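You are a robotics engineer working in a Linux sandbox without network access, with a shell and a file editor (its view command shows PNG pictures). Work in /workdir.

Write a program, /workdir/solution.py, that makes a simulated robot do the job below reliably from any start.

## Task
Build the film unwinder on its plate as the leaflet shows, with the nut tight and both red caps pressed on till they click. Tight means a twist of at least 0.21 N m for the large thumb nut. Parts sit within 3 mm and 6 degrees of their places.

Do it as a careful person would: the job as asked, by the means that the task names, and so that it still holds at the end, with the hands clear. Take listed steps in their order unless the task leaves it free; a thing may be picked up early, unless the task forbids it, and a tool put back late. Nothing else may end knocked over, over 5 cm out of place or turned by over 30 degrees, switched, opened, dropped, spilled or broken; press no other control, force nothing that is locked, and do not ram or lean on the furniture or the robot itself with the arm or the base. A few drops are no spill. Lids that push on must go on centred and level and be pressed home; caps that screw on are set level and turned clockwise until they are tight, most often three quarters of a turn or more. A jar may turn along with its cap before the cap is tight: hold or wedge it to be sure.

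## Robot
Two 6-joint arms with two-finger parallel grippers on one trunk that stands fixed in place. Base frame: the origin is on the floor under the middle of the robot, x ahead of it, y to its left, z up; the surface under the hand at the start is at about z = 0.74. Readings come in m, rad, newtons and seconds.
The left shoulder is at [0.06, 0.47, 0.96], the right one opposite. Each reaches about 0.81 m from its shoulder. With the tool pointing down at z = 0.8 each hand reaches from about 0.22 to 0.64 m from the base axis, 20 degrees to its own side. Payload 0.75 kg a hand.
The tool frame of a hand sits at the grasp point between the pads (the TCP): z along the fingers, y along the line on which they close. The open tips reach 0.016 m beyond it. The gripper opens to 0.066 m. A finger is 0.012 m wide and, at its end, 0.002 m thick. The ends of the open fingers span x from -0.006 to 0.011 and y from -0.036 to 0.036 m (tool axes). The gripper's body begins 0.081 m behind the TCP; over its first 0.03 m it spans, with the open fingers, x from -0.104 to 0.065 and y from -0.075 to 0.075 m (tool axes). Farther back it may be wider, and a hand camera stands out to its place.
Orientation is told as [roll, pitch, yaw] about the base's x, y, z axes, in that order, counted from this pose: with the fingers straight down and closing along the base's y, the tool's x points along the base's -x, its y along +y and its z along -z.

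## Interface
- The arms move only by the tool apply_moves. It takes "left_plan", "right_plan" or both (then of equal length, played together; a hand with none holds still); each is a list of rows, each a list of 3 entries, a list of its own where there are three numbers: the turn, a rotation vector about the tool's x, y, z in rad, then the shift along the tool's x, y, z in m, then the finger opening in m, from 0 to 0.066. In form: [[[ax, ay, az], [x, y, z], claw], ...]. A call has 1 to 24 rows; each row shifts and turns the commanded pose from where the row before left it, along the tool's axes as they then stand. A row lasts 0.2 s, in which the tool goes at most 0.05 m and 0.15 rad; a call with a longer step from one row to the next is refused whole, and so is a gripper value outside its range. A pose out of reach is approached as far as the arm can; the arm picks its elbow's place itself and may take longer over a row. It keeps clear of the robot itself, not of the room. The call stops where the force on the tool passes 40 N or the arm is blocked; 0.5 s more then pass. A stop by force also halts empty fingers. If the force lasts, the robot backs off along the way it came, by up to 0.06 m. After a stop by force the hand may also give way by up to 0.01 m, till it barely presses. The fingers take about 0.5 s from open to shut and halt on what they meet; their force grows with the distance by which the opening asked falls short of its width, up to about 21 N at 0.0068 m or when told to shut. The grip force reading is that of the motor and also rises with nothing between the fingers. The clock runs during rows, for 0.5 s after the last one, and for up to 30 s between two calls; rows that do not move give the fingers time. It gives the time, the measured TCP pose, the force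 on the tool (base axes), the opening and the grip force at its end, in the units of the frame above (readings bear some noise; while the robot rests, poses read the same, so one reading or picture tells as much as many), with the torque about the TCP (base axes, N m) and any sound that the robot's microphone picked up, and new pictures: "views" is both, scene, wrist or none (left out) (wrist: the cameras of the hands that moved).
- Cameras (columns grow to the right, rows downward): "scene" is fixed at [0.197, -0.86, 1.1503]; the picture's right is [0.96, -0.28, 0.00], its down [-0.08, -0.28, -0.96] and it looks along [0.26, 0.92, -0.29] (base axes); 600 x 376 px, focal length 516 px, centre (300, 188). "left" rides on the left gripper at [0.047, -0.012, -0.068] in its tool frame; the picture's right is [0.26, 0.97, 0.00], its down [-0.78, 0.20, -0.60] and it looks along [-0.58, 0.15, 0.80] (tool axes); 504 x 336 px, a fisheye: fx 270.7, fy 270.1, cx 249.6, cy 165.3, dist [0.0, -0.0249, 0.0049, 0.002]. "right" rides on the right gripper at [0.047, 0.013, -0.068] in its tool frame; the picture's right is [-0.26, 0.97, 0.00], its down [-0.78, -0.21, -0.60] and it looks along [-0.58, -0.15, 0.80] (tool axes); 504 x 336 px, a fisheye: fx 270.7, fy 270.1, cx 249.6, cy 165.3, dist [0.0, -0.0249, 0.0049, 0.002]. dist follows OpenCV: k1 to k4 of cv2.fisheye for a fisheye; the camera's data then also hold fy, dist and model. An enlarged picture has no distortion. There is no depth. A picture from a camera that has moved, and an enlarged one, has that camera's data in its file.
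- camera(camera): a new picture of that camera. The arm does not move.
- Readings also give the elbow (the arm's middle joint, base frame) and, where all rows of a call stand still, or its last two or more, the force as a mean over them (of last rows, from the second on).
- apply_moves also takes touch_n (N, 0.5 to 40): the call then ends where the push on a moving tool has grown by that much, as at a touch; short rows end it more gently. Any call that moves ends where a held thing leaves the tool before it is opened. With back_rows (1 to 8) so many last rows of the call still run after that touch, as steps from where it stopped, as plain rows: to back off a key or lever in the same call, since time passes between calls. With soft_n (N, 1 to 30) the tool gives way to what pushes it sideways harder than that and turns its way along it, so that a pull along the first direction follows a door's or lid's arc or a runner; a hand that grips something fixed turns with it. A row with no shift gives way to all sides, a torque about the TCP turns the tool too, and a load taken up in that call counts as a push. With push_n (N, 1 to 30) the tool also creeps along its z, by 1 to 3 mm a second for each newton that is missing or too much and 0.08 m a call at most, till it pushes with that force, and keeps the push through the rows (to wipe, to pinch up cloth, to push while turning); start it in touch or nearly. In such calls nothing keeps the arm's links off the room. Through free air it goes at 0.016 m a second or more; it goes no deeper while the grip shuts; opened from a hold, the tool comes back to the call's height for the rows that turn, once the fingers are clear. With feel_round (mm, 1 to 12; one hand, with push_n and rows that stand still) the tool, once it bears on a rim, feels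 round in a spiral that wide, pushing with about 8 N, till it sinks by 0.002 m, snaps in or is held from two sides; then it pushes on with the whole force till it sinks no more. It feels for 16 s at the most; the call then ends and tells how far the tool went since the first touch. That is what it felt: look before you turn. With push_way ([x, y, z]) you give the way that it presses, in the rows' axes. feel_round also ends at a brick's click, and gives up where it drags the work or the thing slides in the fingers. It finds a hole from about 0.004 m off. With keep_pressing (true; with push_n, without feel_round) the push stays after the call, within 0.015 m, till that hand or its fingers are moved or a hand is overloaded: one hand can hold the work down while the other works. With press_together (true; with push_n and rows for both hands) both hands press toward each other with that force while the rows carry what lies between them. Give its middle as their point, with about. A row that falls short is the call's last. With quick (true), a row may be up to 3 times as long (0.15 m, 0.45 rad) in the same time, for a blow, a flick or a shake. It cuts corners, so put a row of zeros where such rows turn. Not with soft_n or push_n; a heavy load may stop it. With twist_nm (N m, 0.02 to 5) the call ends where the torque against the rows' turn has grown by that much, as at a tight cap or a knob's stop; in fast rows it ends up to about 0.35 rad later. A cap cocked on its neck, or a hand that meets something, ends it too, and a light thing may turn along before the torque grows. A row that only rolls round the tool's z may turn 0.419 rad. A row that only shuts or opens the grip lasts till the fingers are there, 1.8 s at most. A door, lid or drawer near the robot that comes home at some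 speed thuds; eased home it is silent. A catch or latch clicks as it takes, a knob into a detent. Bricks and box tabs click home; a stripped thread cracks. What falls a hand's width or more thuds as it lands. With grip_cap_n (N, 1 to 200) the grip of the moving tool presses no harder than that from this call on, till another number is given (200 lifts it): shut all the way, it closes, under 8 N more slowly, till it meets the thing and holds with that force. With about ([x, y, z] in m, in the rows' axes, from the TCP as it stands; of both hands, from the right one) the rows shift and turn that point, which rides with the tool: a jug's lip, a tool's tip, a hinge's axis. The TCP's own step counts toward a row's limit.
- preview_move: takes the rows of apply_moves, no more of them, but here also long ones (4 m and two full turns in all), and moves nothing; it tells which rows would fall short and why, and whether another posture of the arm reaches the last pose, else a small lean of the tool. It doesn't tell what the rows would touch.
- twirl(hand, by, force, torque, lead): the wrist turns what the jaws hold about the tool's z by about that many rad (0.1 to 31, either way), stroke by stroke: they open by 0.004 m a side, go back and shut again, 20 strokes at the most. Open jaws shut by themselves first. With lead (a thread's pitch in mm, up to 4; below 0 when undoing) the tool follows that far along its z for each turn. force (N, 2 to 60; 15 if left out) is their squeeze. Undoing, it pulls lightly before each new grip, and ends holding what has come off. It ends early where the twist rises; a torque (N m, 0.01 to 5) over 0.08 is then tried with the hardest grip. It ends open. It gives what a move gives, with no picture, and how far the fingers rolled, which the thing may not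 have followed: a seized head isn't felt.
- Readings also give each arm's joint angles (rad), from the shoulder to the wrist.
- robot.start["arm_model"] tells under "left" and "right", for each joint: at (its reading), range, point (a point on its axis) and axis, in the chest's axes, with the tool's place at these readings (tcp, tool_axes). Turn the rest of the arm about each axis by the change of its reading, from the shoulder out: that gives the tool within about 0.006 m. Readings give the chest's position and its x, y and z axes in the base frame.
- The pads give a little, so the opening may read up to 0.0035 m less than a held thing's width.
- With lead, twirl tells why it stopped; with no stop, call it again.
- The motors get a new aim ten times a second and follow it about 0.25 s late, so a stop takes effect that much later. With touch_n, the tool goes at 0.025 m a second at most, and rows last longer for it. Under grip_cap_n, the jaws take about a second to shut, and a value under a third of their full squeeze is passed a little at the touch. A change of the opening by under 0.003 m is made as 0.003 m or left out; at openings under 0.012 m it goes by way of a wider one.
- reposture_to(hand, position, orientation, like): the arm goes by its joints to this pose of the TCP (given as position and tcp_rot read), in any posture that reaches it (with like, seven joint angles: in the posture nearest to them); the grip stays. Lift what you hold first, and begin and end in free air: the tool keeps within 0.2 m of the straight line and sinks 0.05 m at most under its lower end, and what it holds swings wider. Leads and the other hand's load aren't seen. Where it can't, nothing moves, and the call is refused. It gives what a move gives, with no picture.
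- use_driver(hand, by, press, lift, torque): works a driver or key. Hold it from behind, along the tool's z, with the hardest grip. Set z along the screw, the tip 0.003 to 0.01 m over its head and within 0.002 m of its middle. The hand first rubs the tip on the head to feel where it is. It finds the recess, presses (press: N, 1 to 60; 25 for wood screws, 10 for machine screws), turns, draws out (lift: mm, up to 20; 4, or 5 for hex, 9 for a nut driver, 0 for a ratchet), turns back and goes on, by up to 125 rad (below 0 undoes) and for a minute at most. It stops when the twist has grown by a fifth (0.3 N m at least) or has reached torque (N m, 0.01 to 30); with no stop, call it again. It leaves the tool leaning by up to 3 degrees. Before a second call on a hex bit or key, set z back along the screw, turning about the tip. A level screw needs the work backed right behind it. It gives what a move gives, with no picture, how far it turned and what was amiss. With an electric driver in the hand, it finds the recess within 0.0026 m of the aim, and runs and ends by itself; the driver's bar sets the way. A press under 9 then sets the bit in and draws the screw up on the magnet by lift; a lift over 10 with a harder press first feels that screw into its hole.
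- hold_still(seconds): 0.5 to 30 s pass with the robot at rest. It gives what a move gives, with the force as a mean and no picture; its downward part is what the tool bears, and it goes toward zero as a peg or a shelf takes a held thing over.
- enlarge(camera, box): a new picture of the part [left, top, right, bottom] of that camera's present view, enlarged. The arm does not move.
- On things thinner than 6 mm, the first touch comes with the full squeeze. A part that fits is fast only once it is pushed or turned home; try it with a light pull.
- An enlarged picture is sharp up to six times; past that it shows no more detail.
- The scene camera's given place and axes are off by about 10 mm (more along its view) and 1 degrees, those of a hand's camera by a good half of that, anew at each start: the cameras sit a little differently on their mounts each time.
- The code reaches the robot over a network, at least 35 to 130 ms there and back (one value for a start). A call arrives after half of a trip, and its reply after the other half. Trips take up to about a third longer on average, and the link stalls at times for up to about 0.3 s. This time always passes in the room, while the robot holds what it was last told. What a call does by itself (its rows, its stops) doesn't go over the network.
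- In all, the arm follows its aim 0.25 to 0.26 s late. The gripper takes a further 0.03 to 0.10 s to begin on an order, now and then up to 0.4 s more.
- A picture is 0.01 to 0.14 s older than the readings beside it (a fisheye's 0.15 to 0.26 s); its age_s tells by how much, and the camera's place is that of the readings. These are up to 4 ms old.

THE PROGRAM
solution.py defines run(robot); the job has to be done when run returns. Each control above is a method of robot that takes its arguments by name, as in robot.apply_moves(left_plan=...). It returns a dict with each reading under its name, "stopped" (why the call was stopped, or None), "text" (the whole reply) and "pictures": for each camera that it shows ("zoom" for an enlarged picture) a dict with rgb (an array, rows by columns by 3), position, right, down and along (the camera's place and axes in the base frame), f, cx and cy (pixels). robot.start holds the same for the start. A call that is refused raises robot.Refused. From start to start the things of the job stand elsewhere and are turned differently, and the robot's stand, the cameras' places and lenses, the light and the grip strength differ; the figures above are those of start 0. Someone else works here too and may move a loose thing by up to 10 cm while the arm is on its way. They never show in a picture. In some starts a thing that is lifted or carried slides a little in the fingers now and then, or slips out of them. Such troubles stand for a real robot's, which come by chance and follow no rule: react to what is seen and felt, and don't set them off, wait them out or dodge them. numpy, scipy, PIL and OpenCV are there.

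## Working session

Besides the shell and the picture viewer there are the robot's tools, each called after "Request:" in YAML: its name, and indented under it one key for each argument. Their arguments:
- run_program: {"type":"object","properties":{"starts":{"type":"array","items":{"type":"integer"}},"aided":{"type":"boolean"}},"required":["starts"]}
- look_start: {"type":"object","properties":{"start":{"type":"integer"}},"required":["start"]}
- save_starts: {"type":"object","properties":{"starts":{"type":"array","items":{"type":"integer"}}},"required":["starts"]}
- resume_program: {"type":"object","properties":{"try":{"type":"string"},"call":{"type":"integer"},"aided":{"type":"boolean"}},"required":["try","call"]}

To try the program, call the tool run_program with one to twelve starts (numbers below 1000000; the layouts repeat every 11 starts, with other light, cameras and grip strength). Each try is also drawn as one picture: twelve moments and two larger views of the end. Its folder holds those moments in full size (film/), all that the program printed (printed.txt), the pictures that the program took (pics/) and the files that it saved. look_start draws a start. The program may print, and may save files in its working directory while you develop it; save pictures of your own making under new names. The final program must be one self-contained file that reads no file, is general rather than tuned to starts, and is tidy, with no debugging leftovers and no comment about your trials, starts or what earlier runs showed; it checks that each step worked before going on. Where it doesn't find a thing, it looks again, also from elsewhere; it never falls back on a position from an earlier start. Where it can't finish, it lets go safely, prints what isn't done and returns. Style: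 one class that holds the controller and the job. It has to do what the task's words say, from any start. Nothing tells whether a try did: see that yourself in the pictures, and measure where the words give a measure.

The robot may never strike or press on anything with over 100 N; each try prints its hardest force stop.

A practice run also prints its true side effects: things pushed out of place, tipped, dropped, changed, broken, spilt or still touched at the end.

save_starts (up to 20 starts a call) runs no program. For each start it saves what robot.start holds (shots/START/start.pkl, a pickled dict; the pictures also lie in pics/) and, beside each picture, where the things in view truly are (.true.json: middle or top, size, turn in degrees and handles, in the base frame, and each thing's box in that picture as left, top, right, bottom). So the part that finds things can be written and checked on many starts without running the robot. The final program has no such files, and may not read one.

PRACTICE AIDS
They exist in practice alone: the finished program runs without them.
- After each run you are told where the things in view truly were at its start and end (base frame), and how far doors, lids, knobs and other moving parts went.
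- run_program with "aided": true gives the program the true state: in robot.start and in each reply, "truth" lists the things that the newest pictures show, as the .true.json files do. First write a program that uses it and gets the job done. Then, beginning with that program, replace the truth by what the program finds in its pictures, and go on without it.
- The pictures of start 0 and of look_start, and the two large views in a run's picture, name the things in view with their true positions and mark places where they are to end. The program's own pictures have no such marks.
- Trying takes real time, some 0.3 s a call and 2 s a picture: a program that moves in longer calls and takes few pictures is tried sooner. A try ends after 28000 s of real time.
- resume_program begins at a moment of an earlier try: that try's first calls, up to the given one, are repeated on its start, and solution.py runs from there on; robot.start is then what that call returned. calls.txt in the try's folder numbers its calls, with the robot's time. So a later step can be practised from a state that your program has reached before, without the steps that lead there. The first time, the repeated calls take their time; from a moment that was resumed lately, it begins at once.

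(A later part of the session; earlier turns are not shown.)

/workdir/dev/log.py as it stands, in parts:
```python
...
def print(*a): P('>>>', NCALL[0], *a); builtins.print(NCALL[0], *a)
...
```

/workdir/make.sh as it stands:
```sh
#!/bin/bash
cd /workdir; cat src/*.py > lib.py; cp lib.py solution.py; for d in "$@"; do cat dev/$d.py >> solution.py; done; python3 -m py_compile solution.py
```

Request:
run_program:
  starts: [73001,73002,73003,73004,73005,73006,73007,73008,73009,73010,73011,73012]

```text
start 73001: the program ran to its end; ended at 392 s after 392 calls; force stops 0; side effects: none; picture: runs/034_start73001/film.png
truly, at the start (base frame, m): brake washer middle [0.537, 0.033, 0.744], turned -77.0 degrees; roll hub middle [0.281, -0.255, 0.756], turned 80.0 degrees; guard film roll middle [0.323, 0.079, 0.755], turned -94.0 degrees; clamp disc middle [0.278, -0.118, 0.747], turned -156.0 degrees; black guide roller middle [0.321, -0.008, 0.762], turned 78.0 degrees; white guide roller middle [0.484, -0.299, 0.762], turned 29.0 degrees; large thumb nut middle [0.583, -0.062, 0.747], turned -56.0 degrees; red end cap middle [0.394, -0.083, 0.747], turned 139.0 degrees; red end cap middle [0.409, -0.269, 0.747], turned -51.0 degrees; yellow lead middle [0.326, 0.179, 0.743]; yellow plug middle [0.451, 0.157, 0.746], turned 90.0 degrees; yellow plug middle [0.451, 0.201, 0.746], turned 90.0 degrees; blue lead middle [0.326, 0.267, 0.743]; blue plug middle [0.451, 0.245, 0.746], turned 90.0 degrees; red tape gun middle [0.409, -0.421, 0.769], turned 10.0 degrees; blue plug middle [0.451, 0.289, 0.746], turned 90.0 degrees
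truly, at the end (base frame, m): brake washer middle [0.48, -0.07, 0.752], turned -87.0 degrees; roll hub middle [0.48, -0.069, 0.772], turned 84.0 degrees; guard film roll middle [0.48, -0.07, 0.774], turned -105.0 degrees; clamp disc middle [0.479, -0.07, 0.796], turned 178.0 degrees; black guide roller middle [0.321, -0.008, 0.762], turned 78.0 degrees; white guide roller middle [0.484, -0.299, 0.762], turned 29.0 degrees; large thumb nut middle [0.48, -0.07, 0.818], turned -71.0 degrees; red end cap middle [0.394, -0.083, 0.747], turned 139.0 degrees; red end cap middle [0.409, -0.269, 0.747], turned -51.0 degrees; red lead middle [0.326, 0.355, 0.743]; blue lead middle [0.326, 0.267, 0.743]; red tape gun middle [0.409, -0.421, 0.769], turned 10.0 degrees; red plug middle [0.451, 0.333, 0.746], turned 90.0 degrees; red plug middle [0.451, 0.377, 0.746], turned 90.0 degrees; yellow lead middle [0.326, 0.179, 0.743]; white plug middle [0.451, 0.421, 0.746], turned 90.0 degrees
truly, parts that move: brown carton left bottom flap turns from 90 (shut) to 0 (open) degrees: 0 at the start, 0 to 0 on the way, 0 at the end
Mishap: the thumb nut is not where it was seen.
Mishap: the thumb nut is not where it was seen.
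Mishap: the thumb nut is not where it was seen.
Mishap: the thumb nut is not where it was seen.
Mishap: the thumb nut is not where it was seen.
Mishap: the thumb nut is not where it was seen.
Mishap: the thumb nut is not where it was seen.
Mishap: the thumb nut is not where it was seen.
Giving up: the thumb nut is not where it was seen. Not fitted: thumb nut, white roller, black roller, red cap, red cap.

start 73002: the program ran to its end; ended at 746 s after 677 calls; force stops 0; side effects: none; picture: runs/034_start73002/film.png
truly, at the start (base frame, m): brake washer middle [0.445, -0.154, 0.744], turned -165.0 degrees; roll hub middle [0.335, -0.287, 0.756], turned 96.0 degrees; guard film roll middle [0.314, 0.02, 0.755], turned -119.0 degrees; clamp disc middle [0.333, -0.137, 0.747], turned 108.0 degrees; black guide roller middle [0.562, 0.002, 0.762], turned 99.0 degrees; white guide roller middle [0.442, -0.335, 0.762], turned 60.0 degrees; large thumb nut middle [0.649, -0.236, 0.747], turned 131.0 degrees; red end cap middle [0.434, -0.232, 0.747], turned -77.0 degrees; red end cap middle [0.62, -0.18, 0.747], turned 100.0 degrees; yellow lead middle [0.376, 0.129, 0.743]; red tape gun middle [0.459, -0.471, 0.769], turned 10.0 degrees; blue lead middle [0.376, 0.217, 0.743]; yellow plug middle [0.501, 0.107, 0.746], turned 90.0 degrees; yellow plug middle [0.501, 0.151, 0.746], turned 90.0 degrees; blue plug middle [0.501, 0.195, 0.746], turned 90.0 degrees; red lead middle [0.376, 0.305, 0.743]
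truly, at the end (base frame, m): roll hub middle [0.53, -0.119, 0.772], turned 97.0 degrees; guard film roll middle [0.531, -0.119, 0.774], turned -161.0 degrees; clamp disc middle [0.529, -0.12, 0.796], turned 90.0 degrees; black guide roller middle [0.497, -0.217, 0.77], turned 22.0 degrees; white guide roller middle [0.564, -0.217, 0.77], turned 69.0 degrees; large thumb nut middle [0.53, -0.12, 0.81], turned 139.0 degrees; red end cap middle [0.563, -0.217, 0.801], turned -86.0 degrees; red end cap middle [0.497, -0.217, 0.801], turned 116.0 degrees; red lead middle [0.376, 0.305, 0.743]; blue lead middle [0.376, 0.217, 0.743]; red tape gun middle [0.459, -0.471, 0.769], turned 10.0 degrees; white plug middle [0.501, 0.371, 0.746], turned 90.0 degrees; red plug middle [0.501, 0.327, 0.746], turned 90.0 degrees; red plug middle [0.501, 0.283, 0.746], turned 90.0 degrees; yellow lead middle [0.376, 0.129, 0.743]; blue plug middle [0.501, 0.239, 0.746], turned 90.0 degrees
truly, parts that move: brown carton left bottom flap turns from 90 (shut) to 0 (open) degrees: 0 at the start, 0 to 0 on the way, 0 at the end; brown carton left wall turns from 90 (shut) to 0 (open) degrees: 2 at the start, 2 to 2 on the way, 2 at the end; brown carton left top flap turns from 90 (shut) to 0 (open) degrees: 0 at the start, 0 to 0 on the way, 0 at the end
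The film unwinder is built.

start 73003: the program ran to its end; ended at 871 s after 726 calls; force stops 0; side effects: none; picture: runs/034_start73003/film.png
truly, at the start (base frame, m): brake washer middle [0.555, 0.226, 0.744], turned 171.0 degrees; roll hub middle [0.322, -0.11, 0.756], turned 178.0 degrees; guard film roll middle [0.339, 0.222, 0.755], turned -103.0 degrees; clamp disc middle [0.365, 0.028, 0.747], turned -82.0 degrees; black guide roller middle [0.464, 0.167, 0.762], turned -61.0 degrees; white guide roller middle [0.563, -0.122, 0.762], turned 123.0 degrees; large thumb nut middle [0.624, 0.106, 0.747], turned -106.0 degrees; red end cap middle [0.404, -0.065, 0.747], turned -33.0 degrees; red end cap middle [0.479, -0.116, 0.747], turned -99.0 degrees; red tape gun middle [0.459, -0.271, 0.769], turned 10.0 degrees; yellow lead middle [0.376, 0.329, 0.743]; yellow plug middle [0.501, 0.307, 0.746], turned 90.0 degrees; blue lead middle [0.376, 0.417, 0.743]; yellow plug middle [0.501, 0.351, 0.746], turned 90.0 degrees; brown carton left bottom flap middle [0.33, -0.435, 0.748], turned to 0.0 degrees (shut 90.0, open 0.0); brown carton left wall middle [0.405, -0.435, 0.748], turned to 2.0 degrees (shut 90.0, open 0.0)
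truly, at the end (base frame, m): brake washer middle [0.531, 0.08, 0.752], turned 154.0 degrees; roll hub middle [0.53, 0.079, 0.772], turned -152.0 degrees; guard film roll middle [0.531, 0.079, 0.774], turned -52.0 degrees; clamp disc middle [0.529, 0.08, 0.796], turned -73.0 degrees; black guide roller middle [0.497, -0.016, 0.77], turned -129.0 degrees; white guide roller middle [0.563, -0.017, 0.77], turned 174.0 degrees; large thumb nut middle [0.53, 0.08, 0.81], turned -30.0 degrees; red end cap middle [0.563, -0.017, 0.801], turned 19.0 degrees; red end cap middle [0.497, -0.017, 0.801], turned -63.0 degrees; brown carton left bottom flap middle [0.33, -0.435, 0.748], turned to 0.0 degrees (shut 90.0, open 0.0); yellow lead middle [0.376, 0.329, 0.743]; brown carton front bottom flap middle [0.326, -0.465, 0.742], turned to 0.0 degrees (shut 90.0, open 0.0); blue lead middle [0.376, 0.417, 0.743]; brown carton left wall middle [0.405, -0.435, 0.748], turned to 2.0 degrees (shut 90.0, open 0.0); brown carton middle [0.405, -0.465, 0.742], turned -90.0 degrees; red lead middle [0.376, 0.505, 0.743]
truly, parts that move: brown carton left bottom flap turns from 90 (shut) to 0 (open) degrees: 0 at the start, 0 to 0 on the way, 0 at the end; brown carton left wall turns from 90 (shut) to 0 (open) degrees: 2 at the start, 2 to 2 on the way, 2 at the end; brown carton front bottom flap turns from 90 (shut) to 0 (open) degrees: 0 at the start, 0 to 0 on the way, 0 at the end; brown carton left top flap turns from 90 (shut) to 0 (open) degrees: 0 at the start, 0 to 0 on the way, 0 at the end; brown carton front top flap turns from 90 (shut) to 0 (open) degrees: 0 at the start, 0 to 0 on the way, 0 at the end; brown carton back bottom flap turns from 90 (shut) to 0 (open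) degrees: 0 at the start, 0 to 0 on the way, 0 at the end
The film unwinder is built.

start 73004: the program ran to its end; ended at 816 s after 730 calls; force stops 0; side effects: none; picture: runs/034_start73004/film.png
truly, at the start (base frame, m): brake washer middle [0.44, -0.259, 0.744], turned -57.0 degrees; roll hub middle [0.333, -0.249, 0.756], turned 10.0 degrees; guard film roll middle [0.315, 0.035, 0.755], turned -89.0 degrees; clamp disc middle [0.279, -0.119, 0.747], turned -4.0 degrees; black guide roller middle [0.578, -0.254, 0.762], turned -31.0 degrees; white guide roller middle [0.52, 0.03, 0.762], turned -19.0 degrees; large thumb nut middle [0.614, -0.179, 0.747], turned 96.0 degrees; red end cap middle [0.603, 0.061, 0.747], turned -168.0 degrees; red end cap middle [0.597, -0.089, 0.747], turned 30.0 degrees; yellow lead middle [0.326, 0.179, 0.743]; yellow plug middle [0.451, 0.157, 0.746], turned 90.0 degrees; red tape gun middle [0.409, -0.421, 0.769], turned 10.0 degrees; yellow plug middle [0.451, 0.201, 0.746], turned 90.0 degrees; blue lead middle [0.326, 0.267, 0.743]; blue plug middle [0.451, 0.245, 0.746], turned 90.0 degrees; blue plug middle [0.451, 0.289, 0.746], turned 90.0 degrees
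truly, at the end (base frame, m): brake washer middle [0.48, -0.07, 0.752], turned -40.0 degrees; roll hub middle [0.48, -0.07, 0.772], turned 18.0 degrees; guard film roll middle [0.481, -0.069, 0.774], turned -97.0 degrees; clamp disc middle [0.48, -0.07, 0.796], turned -22.0 degrees; black guide roller middle [0.447, -0.168, 0.77], turned -22.0 degrees; white guide roller middle [0.513, -0.167, 0.77], turned -79.0 degrees; large thumb nut middle [0.48, -0.07, 0.81], turned 113.0 degrees; red end cap middle [0.513, -0.167, 0.801], turned 28.0 degrees; red end cap middle [0.447, -0.167, 0.801], turned 73.0 degrees; red lead middle [0.326, 0.355, 0.743]; blue lead middle [0.326, 0.267, 0.743]; red tape gun middle [0.409, -0.421, 0.769], turned 10.0 degrees; yellow lead middle [0.326, 0.179, 0.743]; red plug middle [0.451, 0.333, 0.746], turned 90.0 degrees; red plug middle [0.451, 0.377, 0.746], turned 90.0 degrees; blue plug middle [0.451, 0.289, 0.746], turned 90.0 degrees
truly, parts that move: brown carton left top flap turns from 90 (shut) to 0 (open) degrees: 0 at the start, 0 to 0 on the way, 0 at the end; brown carton left bottom flap turns from 90 (shut) to 0 (open) degrees: 0 at the start, 0 to 0 on the way, 0 at the end; brown carton left wall turns from 90 (shut) to 0 (open) degrees: 2 at the start, 2 to 2 on the way, 2 at the end
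The film unwinder is built.

start 73005: the program ran to its end; ended at 855 s after 754 calls; force stops 0; side effects: none; picture: runs/034_start73005/film.png
truly, at the start (base frame, m): brake washer middle [0.424, 0.032, 0.744], turned -34.0 degrees; roll hub middle [0.324, -0.214, 0.756], turned -90.0 degrees; guard film roll middle [0.327, 0.106, 0.755], turned -92.0 degrees; clamp disc middle [0.361, -0.072, 0.747], turned 7.0 degrees; black guide roller middle [0.486, 0.09, 0.762], turned 97.0 degrees; white guide roller middle [0.473, -0.221, 0.762], turned 107.0 degrees; large thumb nut middle [0.52, 0.16, 0.747], turned 76.0 degrees; red end cap middle [0.437, 0.128, 0.747], turned 168.0 degrees; red end cap middle [0.554, -0.215, 0.747], turned 167.0 degrees; yellow lead middle [0.376, 0.229, 0.743]; blue lead middle [0.376, 0.317, 0.743]; red tape gun middle [0.459, -0.371, 0.769], turned 10.0 degrees; yellow plug middle [0.501, 0.207, 0.746], turned 90.0 degrees; yellow plug middle [0.501, 0.251, 0.746], turned 90.0 degrees; blue plug middle [0.501, 0.295, 0.746], turned 90.0 degrees; red lead middle [0.376, 0.405, 0.743]
truly, at the end (base frame, m): brake washer middle [0.53, -0.02, 0.752], turned -143.0 degrees; roll hub middle [0.53, -0.02, 0.772], turned -13.0 degrees; guard film roll middle [0.531, -0.019, 0.774], turned -110.0 degrees; clamp disc middle [0.53, -0.019, 0.796], turned -63.0 degrees; black guide roller middle [0.497, -0.117, 0.77], turned 21.0 degrees; white guide roller middle [0.563, -0.117, 0.77], turned 141.0 degrees; large thumb nut middle [0.53, -0.02, 0.81], turned -11.0 degrees; red end cap middle [0.563, -0.117, 0.801], turned 82.0 degrees; red end cap middle [0.497, -0.117, 0.801], turned -158.0 degrees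; blue lead middle [0.376, 0.317, 0.743]; red lead middle [0.376, 0.405, 0.743]; yellow lead middle [0.376, 0.229, 0.743]; red tape gun middle [0.459, -0.371, 0.769], turned 10.0 degrees; brown carton left bottom flap middle [0.33, -0.535, 0.748], turned to 0.0 degrees (shut 90.0, open 0.0); brown carton front bottom flap middle [0.326, -0.565, 0.742], turned to 0.0 degrees (shut 90.0, open 0.0); brown carton left wall middle [0.405, -0.535, 0.748], turned to 2.0 degrees (shut 90.0, open 0.0)
truly, parts that move: brown carton left bottom flap turns from 90 (shut) to 0 (open) degrees: 0 at the start, 0 to 0 on the way, 0 at the end; brown carton front bottom flap turns from 90 (shut) to 0 (open) degrees: 0 at the start, 0 to 0 on the way, 0 at the end; brown carton left wall turns from 90 (shut) to 0 (open) degrees: 2 at the start, 2 to 2 on the way, 2 at the end; brown carton left top flap turns from 90 (shut) to 0 (open) degrees: 0 at the start, 0 to 0 on the way, 0 at the end
Mishap: the brake washer is not where it was seen.
The film unwinder is built.

start 73006: the program ran to its end; ended at 814 s after 736 calls; force stops 1, the hardest at 40 N; side effects: none; picture: runs/034_start73006/film.png
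truly, at the start (base frame, m): brake washer middle [0.648, -0.139, 0.744], turned 5.0 degrees; roll hub middle [0.372, -0.259, 0.756], turned -97.0 degrees; guard film roll middle [0.306, 0.059, 0.755], turned 111.0 degrees; clamp disc middle [0.41, -0.114, 0.747], turned -60.0 degrees; black guide roller middle [0.505, -0.245, 0.762], turned -79.0 degrees; white guide roller middle [0.272, -0.209, 0.762], turned -142.0 degrees; large thumb nut middle [0.469, 0.017, 0.747], turned -141.0 degrees; red end cap middle [0.421, 0.08, 0.747], turned 132.0 degrees; red end cap middle [0.319, -0.09, 0.747], turned -132.0 degrees; yellow lead middle [0.376, 0.179, 0.743]; yellow plug middle [0.501, 0.157, 0.746], turned 90.0 degrees; yellow plug middle [0.501, 0.201, 0.746], turned 90.0 degrees; blue lead middle [0.376, 0.267, 0.743]; blue plug middle [0.501, 0.245, 0.746], turned 90.0 degrees; blue plug middle [0.501, 0.289, 0.746], turned 90.0 degrees; red lead middle [0.376, 0.355, 0.743]
truly, at the end (base frame, m): roll hub middle [0.53, -0.071, 0.772], turned -149.0 degrees; guard film roll middle [0.53, -0.07, 0.774], turned 109.0 degrees; clamp disc middle [0.53, -0.069, 0.796], turned -45.0 degrees; black guide roller middle [0.496, -0.167, 0.77], turned -71.0 degrees; white guide roller middle [0.562, -0.167, 0.77], turned -159.0 degrees; large thumb nut middle [0.53, -0.07, 0.81], turned -122.0 degrees; red end cap middle [0.563, -0.167, 0.801], turned 107.0 degrees; red end cap middle [0.497, -0.167, 0.801], turned -151.0 degrees; red lead middle [0.376, 0.355, 0.743]; blue lead middle [0.376, 0.267, 0.743]; red tape gun middle [0.459, -0.421, 0.769], turned 10.0 degrees; yellow lead middle [0.376, 0.179, 0.743]; brown carton left bottom flap middle [0.33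, -0.585, 0.748], turned to 0.0 degrees (shut 90.0, open 0.0); red plug middle [0.501, 0.333, 0.746], turned 90.0 degrees; red plug middle [0.501, 0.377, 0.746], turned 90.0 degrees; blue plug middle [0.501, 0.289, 0.746], turned 90.0 degrees
truly, parts that move: brown carton left bottom flap turns from 90 (shut) to 0 (open) degrees: 0 at the start, 0 to 0 on the way, 0 at the end; brown carton left wall turns from 90 (shut) to 0 (open) degrees: 2 at the start, 2 to 2 on the way, 2 at the end; brown carton left top flap turns from 90 (shut) to 0 (open) degrees: 0 at the start, 0 to 0 on the way, 0 at the end
Mishap: the right arm stopped: stopped in row 1 (right hand): the force on the tool passed its limit at 40 N (the readings are from after the stop); the commanded pose is now the measured one.
The film unwinder is built.

start 73007: the program ran to its end; ended at 856 s after 710 calls; force stops 0; side effects: none; picture: runs/034_start73007/film.png
truly, at the start (base frame, m): brake washer middle [0.625, -0.157, 0.744], turned 161.0 degrees; roll hub middle [0.28, -0.224, 0.756], turned -105.0 degrees; guard film roll middle [0.322, 0.089, 0.755], turned -88.0 degrees; clamp disc middle [0.248, -0.064, 0.747], turned -46.0 degrees; black guide roller middle [0.474, -0.236, 0.762], turned -136.0 degrees; white guide roller middle [0.625, -0.224, 0.762], turned -103.0 degrees; large thumb nut middle [0.367, -0.096, 0.747], turned 87.0 degrees; red end cap middle [0.524, -0.284, 0.747], turned -118.0 degrees; red end cap middle [0.606, -0.048, 0.747], turned -148.0 degrees; yellow lead middle [0.326, 0.179, 0.743]; yellow plug middle [0.451, 0.157, 0.746], turned 90.0 degrees; yellow plug middle [0.451, 0.201, 0.746], turned 90.0 degrees; blue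 lead middle [0.326, 0.267, 0.743]; blue plug middle [0.451, 0.245, 0.746], turned 90.0 degrees; red tape gun middle [0.409, -0.421, 0.769], turned 10.0 degrees; blue plug middle [0.451, 0.289, 0.746], turned 90.0 degrees
truly, at the end (base frame, m): brake washer middle [0.48, -0.07, 0.752], turned 161.0 degrees; roll hub middle [0.481, -0.07, 0.772], turned -117.0 degrees; guard film roll middle [0.481, -0.071, 0.774], turned -117.0 degrees; clamp disc middle [0.481, -0.07, 0.796], turned -72.0 degrees; black guide roller middle [0.447, -0.167, 0.77], turned -128.0 degrees; white guide roller middle [0.513, -0.166, 0.77], turned -96.0 degrees; large thumb nut middle [0.48, -0.07, 0.81], turned 72.0 degrees; red end cap middle [0.513, -0.167, 0.801], turned -101.0 degrees; red end cap middle [0.447, -0.167, 0.801], turned 119.0 degrees; red lead middle [0.326, 0.355, 0.743]; blue lead middle [0.326, 0.267, 0.743]; red tape gun middle [0.409, -0.421, 0.769], turned 10.0 degrees; yellow lead middle [0.326, 0.179, 0.743]; blue plug middle [0.451, 0.245, 0.746], turned 90.0 degrees; brown carton left bottom flap middle [0.28, -0.585, 0.748], turned to 0.0 degrees (shut 90.0, open 0.0); yellow plug middle [0.451, 0.201, 0.746], turned 90.0 degrees
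truly, parts that move: brown carton left bottom flap turns from 90 (shut) to 0 (open) degrees: 0 at the start, 0 to 0 on the way, 0 at the end; brown carton left wall turns from 90 (shut) to 0 (open) degrees: 2 at the start, 2 to 2 on the way, 2 at the end; brown carton left top flap turns from 90 (shut) to 0 (open) degrees: 0 at the start, 0 to 0 on the way, 0 at the end
The film unwinder is built.

start 73008: the program ran to its end; ended at 807 s after 714 calls; force stops 0; side effects: none; picture: runs/034_start73008/film.png
truly, at the start (base frame, m): brake washer middle [0.605, 0.219, 0.744], turned 96.0 degrees; roll hub middle [0.314, -0.094, 0.756], turned -85.0 degrees; guard film roll middle [0.386, 0.209, 0.755], turned 17.0 degrees; clamp disc middle [0.326, 0.041, 0.747], turned 85.0 degrees; black guide roller middle [0.515, -0.081, 0.762], turned -125.0 degrees; white guide roller middle [0.587, -0.134, 0.762], turned 42.0 degrees; large thumb nut middle [0.412, 0.06, 0.747], turned -45.0 degrees; red end cap middle [0.63, 0.087, 0.747], turned -104.0 degrees; red end cap middle [0.441, -0.051, 0.747], turned -60.0 degrees; yellow lead middle [0.376, 0.329, 0.743]; yellow plug middle [0.501, 0.307, 0.746], turned 90.0 degrees; red tape gun middle [0.459, -0.271, 0.769], turned 10.0 degrees; yellow plug middle [0.501, 0.351, 0.746], turned 90.0 degrees; blue lead middle [0.376, 0.417, 0.743]; blue plug middle [0.501, 0.395, 0.746], turned 90.0 degrees; blue plug middle [0.501, 0.439, 0.746], turned 90.0 degrees
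truly, at the end (base frame, m): brake washer middle [0.53, 0.08, 0.752], turned 35.0 degrees; roll hub middle [0.53, 0.08, 0.772], turned -61.0 degrees; guard film roll middle [0.529, 0.079, 0.774], turned 51.0 degrees; clamp disc middle [0.53, 0.08, 0.796], turned 103.0 degrees; black guide roller middle [0.497, -0.018, 0.77], turned -124.0 degrees; white guide roller middle [0.563, -0.018, 0.77], turned 101.0 degrees; large thumb nut middle [0.53, 0.08, 0.81], turned -53.0 degrees; red end cap middle [0.497, -0.017, 0.801], turned -42.0 degrees; red end cap middle [0.563, -0.017, 0.801], turned -8.0 degrees; brown carton left bottom flap middle [0.33, -0.435, 0.748], turned to 0.0 degrees (shut 90.0, open 0.0); yellow lead middle [0.376, 0.329, 0.743]; brown carton front bottom flap middle [0.326, -0.465, 0.742], turned to 0.0 degrees (shut 90.0, open 0.0); blue lead middle [0.376, 0.417, 0.743]; brown carton left wall middle [0.405, -0.435, 0.748], turned to 2.0 degrees (shut 90.0, open 0.0); red lead middle [0.376, 0.505, 0.743]; red tape gun middle [0.459, -0.271, 0.769], turned 10.0 degrees
truly, parts that move: brown carton left bottom flap turns from 90 (shut) to 0 (open) degrees: 0 at the start, 0 to 0 on the way, 0 at the end; brown carton left wall turns from 90 (shut) to 0 (open) degrees: 2 at the start, 2 to 2 on the way, 2 at the end; brown carton left top flap turns from 90 (shut) to 0 (open) degrees: 0 at the start, 0 to 0 on the way, 0 at the end; brown carton front bottom flap turns from 90 (shut) to 0 (open) degrees: 0 at the start, 0 to 0 on the way, 0 at the end; brown carton back bottom flap turns from 90 (shut) to 0 (open) degrees: 0 at the start, 0 to 0 on the way, 0 at the end
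The film unwinder is built.

start 73009: the program ran to its end; ended at 757 s after 669 calls; force stops 0; side effects: none; picture: runs/034_start73009/film.png
truly, at the start (base frame, m): brake washer middle [0.302, -0.053, 0.744], turned 84.0 degrees; roll hub middle [0.318, -0.261, 0.756], turned -88.0 degrees; guard film roll middle [0.334, 0.071, 0.755], turned -61.0 degrees; clamp disc middle [0.507, 0.069, 0.747], turned -151.0 degrees; black guide roller middle [0.344, -0.154, 0.762], turned -97.0 degrees; white guide roller middle [0.369, -0.097, 0.762], turned -70.0 degrees; large thumb nut middle [0.514, -0.272, 0.747], turned 14.0 degrees; red end cap middle [0.616, -0.184, 0.747], turned 154.0 degrees; red end cap middle [0.587, -0.117, 0.747], turned 85.0 degrees; red tape gun middle [0.409, -0.421, 0.769], turned 10.0 degrees; yellow lead middle [0.326, 0.179, 0.743]; yellow plug middle [0.451, 0.157, 0.746], turned 90.0 degrees; yellow plug middle [0.451, 0.201, 0.746], turned 90.0 degrees; blue plug middle [0.451, 0.245, 0.746], turned 90.0 degrees; blue lead middle [0.326, 0.267, 0.743]; black box middle [0.54, -0.57, 0.757], turned -93.0 degrees
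truly, at the end (base frame, m): brake washer middle [0.48, -0.07, 0.752], turned 68.0 degrees; roll hub middle [0.48, -0.071, 0.772], turned -72.0 degrees; guard film roll middle [0.48, -0.071, 0.774], turned -82.0 degrees; clamp disc middle [0.48, -0.07, 0.796], turned 148.0 degrees; black guide roller middle [0.447, -0.167, 0.77], turned -105.0 degrees; white guide roller middle [0.514, -0.167, 0.77], turned -87.0 degrees; large thumb nut middle [0.48, -0.07, 0.81], turned 41.0 degrees; red end cap middle [0.447, -0.167, 0.801], turned -172.0 degrees; red end cap middle [0.513, -0.167, 0.801], turned 84.0 degrees; red lead middle [0.326, 0.355, 0.743]; blue lead middle [0.326, 0.267, 0.743]; red tape gun middle [0.409, -0.421, 0.769], turned 10.0 degrees; yellow lead middle [0.326, 0.179, 0.743]; red plug middle [0.451, 0.333, 0.746], turned 90.0 degrees; red plug middle [0.451, 0.377, 0.746], turned 90.0 degrees; blue plug middle [0.451, 0.289, 0.746], turned 90.0 degrees
truly, parts that move: brown carton left bottom flap turns from 90 (shut) to 0 (open) degrees: 0 at the start, 0 to 0 on the way, 0 at the end; brown carton left wall turns from 90 (shut) to 0 (open) degrees: 2 at the start, 2 to 2 on the way, 2 at the end; brown carton left top flap turns from 90 (shut) to 0 (open) degrees: 0 at the start, 0 to 0 on the way, 0 at the end
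The film unwinder is built.

start 73010: the program ran to its end; ended at 924 s after 819 calls; force stops 0; side effects: none; picture: runs/034_start73010/film.png
truly, at the start (base frame, m): brake washer middle [0.608, -0.058, 0.744], turned 115.0 degrees; roll hub middle [0.324, -0.2, 0.756], turned -88.0 degrees; guard film roll middle [0.321, 0.085, 0.755], turned -180.0 degrees; clamp disc middle [0.291, -0.048, 0.747], turned 150.0 degrees; black guide roller middle [0.466, -0.212, 0.762], turned -1.0 degrees; white guide roller middle [0.605, -0.289, 0.762], turned 0.0 degrees; large thumb nut middle [0.592, -0.167, 0.747], turned -163.0 degrees; red end cap middle [0.551, 0.15, 0.747], turned 108.0 degrees; red end cap middle [0.507, 0.142, 0.747], turned 76.0 degrees; red tape gun middle [0.409, -0.371, 0.769], turned 10.0 degrees; yellow lead middle [0.326, 0.229, 0.743]; yellow plug middle [0.451, 0.207, 0.746], turned 90.0 degrees; blue lead middle [0.326, 0.317, 0.743]; yellow plug middle [0.451, 0.251, 0.746], turned 90.0 degrees; blue plug middle [0.451, 0.295, 0.746], turned 90.0 degrees; blue plug middle [0.451, 0.339, 0.746], turned 90.0 degrees
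truly, at the end (base frame, m): brake washer middle [0.48, -0.019, 0.752], turned 86.0 degrees; roll hub middle [0.48, -0.019, 0.772], turned -154.0 degrees; guard film roll middle [0.48, -0.018, 0.774], turned 162.0 degrees; clamp disc middle [0.48, -0.02, 0.796], turned 126.0 degrees; black guide roller middle [0.447, -0.117, 0.77], turned -4.0 degrees; white guide roller middle [0.514, -0.117, 0.77], turned 18.0 degrees; large thumb nut middle [0.48, -0.02, 0.81], turned -155.0 degrees; red end cap middle [0.447, -0.117, 0.801], turned 21.0 degrees; red end cap middle [0.513, -0.117, 0.801], turned -10.0 degrees; blue lead middle [0.326, 0.317, 0.743]; red lead middle [0.326, 0.405, 0.743]; red tape gun middle [0.409, -0.371, 0.769], turned 10.0 degrees; yellow lead middle [0.326, 0.229, 0.743]; brown carton left bottom flap middle [0.28, -0.535, 0.748], turned to 0.0 degrees (shut 90.0, open 0.0); blue plug middle [0.451, 0.339, 0.746], turned 90.0 degrees; red plug middle [0.451, 0.383, 0.746], turned 90.0 degrees
truly, parts that move: brown carton left bottom flap turns from 90 (shut) to 0 (open) degrees: 0 at the start, 0 to 0 on the way, 0 at the end; brown carton left wall turns from 90 (shut) to 0 (open) degrees: 2 at the start, 2 to 2 on the way, 2 at the end; brown carton left top flap turns from 90 (shut) to 0 (open) degrees: 0 at the start, 0 to 0 on the way, 0 at the end; brown carton front bottom flap turns from 90 (shut) to 0 (open) degrees: 0 at the start, 0 to 0 on the way, 0 at the end
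The film unwinder is built.

start 73011: the program ran to its end; ended at 761 s after 669 calls; force stops 0; side effects: none; picture: runs/034_start73011/film.png
truly, at the start (base frame, m): brake washer middle [0.214, -0.134, 0.744], turned -169.0 degrees; roll hub middle [0.311, -0.288, 0.756], turned -145.0 degrees; guard film roll middle [0.315, 0.017, 0.755], turned -127.0 degrees; clamp disc middle [0.318, -0.136, 0.747], turned -34.0 degrees; black guide roller middle [0.594, -0.138, 0.762], turned 55.0 degrees; white guide roller middle [0.431, -0.008, 0.762], turned -2.0 degrees; large thumb nut middle [0.601, -0.224, 0.747], turned -117.0 degrees; red end cap middle [0.556, -0.323, 0.747], turned -91.0 degrees; red end cap middle [0.595, -0.346, 0.747], turned 45.0 degrees; yellow lead middle [0.326, 0.129, 0.743]; yellow plug middle [0.451, 0.107, 0.746], turned 90.0 degrees; yellow plug middle [0.451, 0.151, 0.746], turned 90.0 degrees; blue lead middle [0.326, 0.217, 0.743]; blue plug middle [0.451, 0.195, 0.746], turned 90.0 degrees; blue plug middle [0.451, 0.239, 0.746], turned 90.0 degrees; red plug middle [0.451, 0.283, 0.746], turned 90.0 degrees
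truly, at the end (base frame, m): brake washer middle [0.481, -0.12, 0.752], turned -56.0 degrees; roll hub middle [0.48, -0.12, 0.772], turned -136.0 degrees; guard film roll middle [0.479, -0.121, 0.774], turned -153.0 degrees; clamp disc middle [0.48, -0.12, 0.796], turned -42.0 degrees; black guide roller middle [0.447, -0.217, 0.77], turned 107.0 degrees; white guide roller middle [0.513, -0.217, 0.77], turned -27.0 degrees; large thumb nut middle [0.48, -0.12, 0.81], turned -106.0 degrees; red end cap middle [0.447, -0.217, 0.801], turned -31.0 degrees; red end cap middle [0.513, -0.217, 0.801], turned 88.0 degrees; red lead middle [0.326, 0.305, 0.743]; blue lead middle [0.326, 0.217, 0.743]; red tape gun middle [0.409, -0.471, 0.769], turned 10.0 degrees; white plug middle [0.451, 0.371, 0.746], turned 90.0 degrees; red plug middle [0.451, 0.327, 0.746], turned 90.0 degrees; red plug middle [0.451, 0.283, 0.746], turned 90.0 degrees; blue plug middle [0.451, 0.239, 0.746], turned 90.0 degrees
The film unwinder is built.

start 73012: the program ran to its end; ended at 785 s after 680 calls; force stops 0; side effects: none; picture: runs/034_start73012/film.png
truly, at the start (base frame, m): brake washer middle [0.537, 0.033, 0.744], turned -77.0 degrees; roll hub middle [0.281, -0.255, 0.756], turned 80.0 degrees; guard film roll middle [0.323, 0.079, 0.755], turned -94.0 degrees; clamp disc middle [0.278, -0.118, 0.747], turned -156.0 degrees; black guide roller middle [0.321, -0.008, 0.762], turned 78.0 degrees; white guide roller middle [0.484, -0.299, 0.762], turned 29.0 degrees; large thumb nut middle [0.583, -0.062, 0.747], turned -56.0 degrees; red end cap middle [0.394, -0.083, 0.747], turned 139.0 degrees; red end cap middle [0.409, -0.269, 0.747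], turned -51.0 degrees; yellow lead middle [0.326, 0.179, 0.743]; yellow plug middle [0.451, 0.157, 0.746], turned 90.0 degrees; yellow plug middle [0.451, 0.201, 0.746], turned 90.0 degrees; blue lead middle [0.326, 0.267, 0.743]; blue plug middle [0.451, 0.245, 0.746], turned 90.0 degrees; blue plug middle [0.451, 0.289, 0.746], turned 90.0 degrees; red plug middle [0.451, 0.333, 0.746], turned 90.0 degrees
truly, at the end (base frame, m): brake washer middle [0.481, -0.07, 0.752], turned -87.0 degrees; roll hub middle [0.479, -0.07, 0.772], turned 80.0 degrees; guard film roll middle [0.479, -0.071, 0.774], turned -119.0 degrees; clamp disc middle [0.479, -0.07, 0.796], turned 178.0 degrees; black guide roller middle [0.446, -0.167, 0.77], turned 52.0 degrees; white guide roller middle [0.513, -0.167, 0.77], turned 72.0 degrees; large thumb nut middle [0.48, -0.07, 0.81], turned -38.0 degrees; red end cap middle [0.513, -0.167, 0.801], turned 149.0 degrees; red end cap middle [0.447, -0.167, 0.801], turned -44.0 degrees; red lead middle [0.326, 0.355, 0.743]; blue lead middle [0.326, 0.267, 0.743]; red tape gun middle [0.409, -0.421, 0.769], turned 10.0 degrees; red plug middle [0.451, 0.333, 0.746], turned 90.0 degrees; red plug middle [0.451, 0.377, 0.746], turned 90.0 degrees; yellow lead middle [0.326, 0.179, 0.743]; blue plug middle [0.451, 0.289, 0.746], turned 90.0 degrees
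truly, parts that move: brown carton left bottom flap turns from 90 (shut) to 0 (open) degrees: 0 at the start, 0 to 0 on the way, 0 at the end; brown carton left top flap turns from 90 (shut) to 0 (open) degrees: 0 at the start, 0 to 0 on the way, 0 at the end; brown carton left wall turns from 90 (shut) to 0 (open) degrees: 2 at the start, 2 to 2 on the way, 2 at the end
The film unwinder is built.
```

```bash
cd /workdir; ls runs/034_start73001 runs/034_start73001/pics | tail -50; sed -n 255,345p runs/034_start73001/calls.txt | cut -c1-150
```

```text
347_zoom.json
347_zoom.png
351_zoom.json
351_zoom.png
356_zoom.json
356_zoom.png
358_zoom.json
358_zoom.png
361_zoom.json
361_zoom.png
365_zoom.json
365_zoom.png
367_zoom.json
367_zoom.png
371_zoom.json
371_zoom.png
375_zoom.json
375_zoom.png
377_zoom.json
377_zoom.png
380_zoom.json
380_zoom.png
385_zoom.json
385_zoom.png
387_zoom.json
387_zoom.png
390_zoom.json
390_zoom.png
394_zoom.json
394_zoom.png
396_zoom.json
396_zoom.png
400_zoom.json
400_zoom.png
404_zoom.json
404_zoom.png
406_zoom.json
406_zoom.png
409_zoom.json
409_zoom.png
414_zoom.json
414_zoom.png
419_zoom.json
419_zoom.png
421_zoom.json
421_zoom.png
424_zoom.json
424_zoom.png
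429_zoom.json
429_zoom.png
255 237.2 s apply_moves
256 238.3 s hold_still
257 238.3 s enlarge
258 239.6 s apply_moves
259 241.1 s apply_moves
260 242.2 s hold_still
261 242.2 s enlarge
262 243.8 s apply_moves
263 244.6 s apply_moves
264 245.3 s apply_moves
265 246.4 s hold_still
266 246.4 s enlarge
267 247.2 s apply_moves
268 248.0 s apply_moves
269 248.8 s apply_moves
270 249.5 s apply_moves
271 250.3 s apply_moves
272 251.0 s apply_moves
273 251.8 s apply_moves
274 252.5 s apply_moves
275 253.3 s apply_moves
276 254.0 s apply_moves
277 254.8 s apply_moves
278 255.6 s apply_moves
279 256.7 s apply_moves
280 258.3 s apply_moves
281 260.1 s apply_moves
282 260.9 s apply_moves
283 261.6 s apply_moves
284 262.7 s hold_still
285 262.7 s enlarge
286 263.9 s hold_still
287 263.9 s enlarge
288 264.7 s apply_moves
289 265.4 s apply_moves
290 266.2 s apply_moves
291 266.9 s apply_moves
292 267.7 s apply_moves
293 268.4 s apply_moves
294 269.2 s apply_moves
295 270.0 s apply_moves
296 270.7 s apply_moves
297 271.5 s apply_moves
298 272.2 s apply_moves
299 273.0 s apply_moves
300 273.7 s apply_moves
301 274.5 s apply_moves
302 275.2 s apply_moves
303 276.0 s apply_moves
304 276.7 s apply_moves
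305 277.5 s apply_moves
306 279.9 s apply_moves
307 281.3 s apply_moves
308 282.3 s hold_still
309 282.4 s enlarge
310 287.2 s apply_moves
311 288.2 s hold_still
312 288.3 s enlarge
313 289.3 s apply_moves
314 290.1 s apply_moves
315 291.1 s hold_still
316 291.1 s enlarge
317 292.1 s apply_moves
318 296.1 s apply_moves
319 297.2 s hold_still
320 297.2 s enlarge
321 298.3 s hold_still
322 298.3 s enlarge
323 302.5 s apply_moves
324 303.5 s hold_still
325 303.6 s enlarge
326 304.7 s apply_moves
327 308.8 s apply_moves
328 309.8 s hold_still
329 309.8 s enlarge
330 310.9 s hold_still
331 311.0 s enlarge
332 315.0 s apply_moves
333 316.1 s hold_still
334 316.1 s enlarge
335 316.9 s apply_moves
336 320.9 s apply_moves
337 321.9 s hold_still
338 322.0 s enlarge
339 323.1 s hold_still
340 323.1 s enlarge
341 327.2 s apply_moves
342 328.2 s hold_still
343 328.2 s enlarge
344 329.1 s apply_moves
345 333.1 s apply_moves
```

```bash
cd /workdir; cat runs/034_start73006/printed.txt; grep -n -i "repost\|stop" runs/034_start73006/calls.txt | cut -c1-250; head -3 runs/034_start73006/calls.txt | cut -c1-300; cat mont.py; cat dev/multi.py
```

```text
Mishap: the right arm stopped: stopped in row 1 (right hand): the force on the tool passed its limit at 40 N (the readings are from after the stop); the commanded pose is now the measured one.
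The film unwinder is built.
109:109 116.3 s reposture_to
1 1.0 s apply_moves
2 2.1 s hold_still
3 2.1 s enlarge
import sys, numpy as np
from PIL import Image, ImageDraw
def mont(files, out, cols=3, scale=1.0, labels=None):
    ims=[Image.open(f).convert('RGB') if isinstance(f,str) else Image.fromarray(f) for f in files]
    ims=[i.resize((int(i.width*scale),int(i.height*scale)),Image.LANCZOS) for i in ims]
    w=max(i.width for i in ims);h=max(i.height for i in ims)
    rows=(len(ims)+cols-1)//cols
    M=Image.new('RGB',(w*cols,h*rows))
    d=ImageDraw.Draw(M)
    for k,i in enumerate(ims):
        M.paste(i,((k%cols)*w,(k//cols)*h))
        l=labels[k] if labels else (files[k][-28:] if isinstance(files[k],str) else str(k))
        d.text(((k%cols)*w+2,(k//cols)*h+2),l,fill=(255,255,0))
    M.save(out)
if __name__=='__main__':
    mont(sys.argv[4:],sys.argv[1],int(sys.argv[2]),float(sys.argv[3]))
"""python3 dev/multi.py out.png RUN:call RUN:call ... : overlays from several runs"""
import sys; sys.path.insert(0, '/workdir/dev')
from show import *
ims = []; cache = {}
for a in sys.argv[2:]:
    run, call = a.split(':')
    if run not in cache: cache[run] = pickle.load(open(f'/workdir/runs/{run}/views.pkl', 'rb'))
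    ims += [overlay(v, size=520 if len(sys.argv) <= 8 else 400) for v in cache[run] if v.call == int(call)]
sheet(ims, sys.argv[1], min(len(ims), 3 if len(ims) <= 6 else 4))
```

```bash
cd /workdir; ls runs/034_start73001/pics/*.png | tail -34 | head -12; python3 mont.py v/a.png 4 0.4 $(ls runs/034_start73001/pics/*.png | tail -33 | head -12); python3 -c "
from PIL import Image; print(Image.open('v/a.png').size)"; sed -n 95,115p runs/034_start73006/calls.txt; ls runs/034_start73006/pics/*.png | sed -n 18,30p
```

```text
runs/034_start73001/pics/249_zoom.png
runs/034_start73001/pics/265_zoom.png
runs/034_start73001/pics/267_zoom.png
runs/034_start73001/pics/289_zoom.png
runs/034_start73001/pics/293_zoom.png
runs/034_start73001/pics/298_zoom.png
runs/034_start73001/pics/318_zoom.png
runs/034_start73001/pics/320_zoom.png
runs/034_start73001/pics/344_zoom.png
runs/034_start73001/pics/347_zoom.png
runs/034_start73001/pics/351_zoom.png
runs/034_start73001/pics/356_zoom.png
(804, 603)
95 104.4 s apply_moves
96 105.2 s apply_moves
97 106.0 s apply_moves
98 106.7 s apply_moves
99 107.5 s apply_moves
100 108.3 s apply_moves
101 109.1 s apply_moves
102 109.8 s apply_moves
103 110.6 s apply_moves
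104 111.4 s apply_moves
105 112.2 s apply_moves
106 113.0 s apply_moves
107 113.8 s apply_moves
108 115.5 s apply_moves
109 116.3 s reposture_to
110 120.5 s apply_moves
111 121.5 s hold_still
112 121.6 s enlarge
113 123.1 s apply_moves
114 123.8 s apply_moves
115 124.9 s hold_still
runs/034_start73006/pics/056_zoom.png
runs/034_start73006/pics/063_zoom.png
runs/034_start73006/pics/067_zoom.png
runs/034_start73006/pics/086_zoom.png
runs/034_start73006/pics/088_zoom.png
runs/034_start73006/pics/131_zoom.png
runs/034_start73006/pics/135_zoom.png
runs/034_start73006/pics/151_zoom.png
runs/034_start73006/pics/153_zoom.png
runs/034_start73006/pics/185_zoom.png
runs/034_start73006/pics/190_zoom.png
runs/034_start73006/pics/194_zoom.png
runs/034_start73006/pics/209_zoom.png
```

View /workdir/v/a.png

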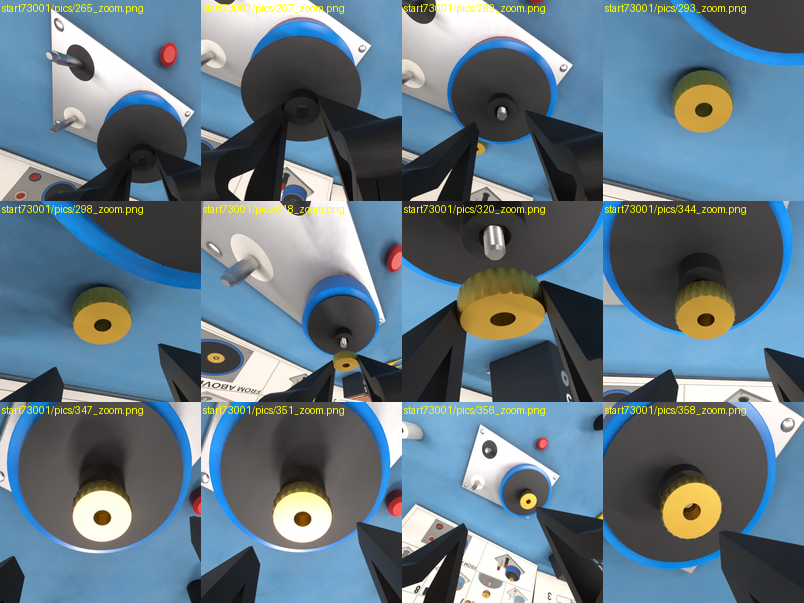

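```bash
cd /workdir; cp solution.py bak/final_034.py; ./make.sh log; python3 - <<'E'
import cv2, numpy as np
from PIL import Image
for n in (347,351):
    im=np.array(Image.open(f'runs/034_start73001/pics/{n}_zoom.png').convert('RGB')); print(im.shape)
    h,w=im.shape[:2]
    for y in range(int(.38*h),int(.75*h),12): print(y, [tuple(int(v) for v in im[y,x]) for x in (int(.4*w),int(.44*w),int(.58*w),int(.62*w))])
E
```

```text
(504, 504, 3)
191 [(47, 44, 41), (28, 23, 19), (35, 31, 27), (64, 60, 59)]
203 [(50, 45, 41), (54, 44, 32), (42, 34, 27), (60, 56, 54)]
215 [(32, 24, 18), (71, 61, 28), (70, 58, 27), (38, 32, 30)]
227 [(70, 58, 35), (159, 130, 57), (109, 89, 41), (67, 56, 32)]
239 [(110, 89, 38), (254, 253, 222), (254, 254, 229), (100, 83, 37)]
251 [(254, 254, 223), (255, 255, 229), (255, 254, 234), (254, 254, 231)]
263 [(255, 253, 229), (254, 253, 234), (254, 252, 234), (255, 255, 233)]
275 [(255, 255, 234), (254, 253, 236), (255, 254, 237), (255, 255, 235)]
287 [(255, 254, 236), (255, 255, 239), (255, 255, 239), (255, 254, 235)]
299 [(255, 254, 238), (255, 255, 240), (255, 255, 240), (254, 254, 234)]
311 [(255, 255, 240), (255, 254, 241), (255, 254, 239), (254, 254, 234)]
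323 [(255, 255, 241), (255, 255, 242), (255, 255, 240), (255, 255, 236)]
335 [(121, 108, 99), (254, 253, 241), (255, 254, 239), (120, 109, 102)]
347 [(113, 105, 101), (126, 112, 103), (120, 108, 101), (111, 103, 100)]
359 [(110, 103, 100), (115, 107, 104), (113, 105, 101), (108, 102, 99)]
371 [(243, 247, 252), (255, 254, 253), (149, 185, 241), (98, 145, 191)]
(504, 504, 3)
191 [(49, 46, 44), (40, 37, 34), (33, 29, 28), (85, 80, 80)]
203 [(55, 51, 47), (29, 23, 19), (41, 37, 34), (91, 86, 85)]
215 [(40, 34, 30), (85, 73, 40), (62, 50, 27), (106, 101, 99)]
227 [(67, 57, 40), (155, 129, 57), (90, 75, 37), (73, 60, 46)]
239 [(160, 129, 63), (254, 255, 174), (255, 255, 175), (93, 76, 40)]
251 [(255, 255, 183), (255, 255, 188), (254, 255, 197), (255, 255, 195)]
263 [(254, 254, 199), (255, 255, 213), (255, 255, 217), (255, 255, 211)]
275 [(255, 255, 218), (255, 255, 227), (255, 255, 234), (255, 255, 230)]
287 [(255, 255, 234), (253, 253, 234), (254, 255, 246), (255, 255, 240)]
299 [(255, 255, 248), (255, 255, 249), (255, 255, 254), (254, 254, 250)]
311 [(253, 254, 252), (255, 255, 255), (255, 255, 255), (254, 255, 255)]
323 [(255, 255, 255), (255, 255, 255), (255, 255, 255), (255, 255, 254)]
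335 [(140, 124, 110), (255, 255, 255), (253, 254, 254), (132, 120, 112)]
347 [(127, 117, 112), (144, 127, 111), (135, 121, 111), (124, 115, 112)]
359 [(124, 117, 115), (131, 123, 119), (126, 117, 114), (112, 113, 123)]
371 [(225, 242, 255), (255, 255, 255), (137, 190, 254), (118, 163, 200)]
```

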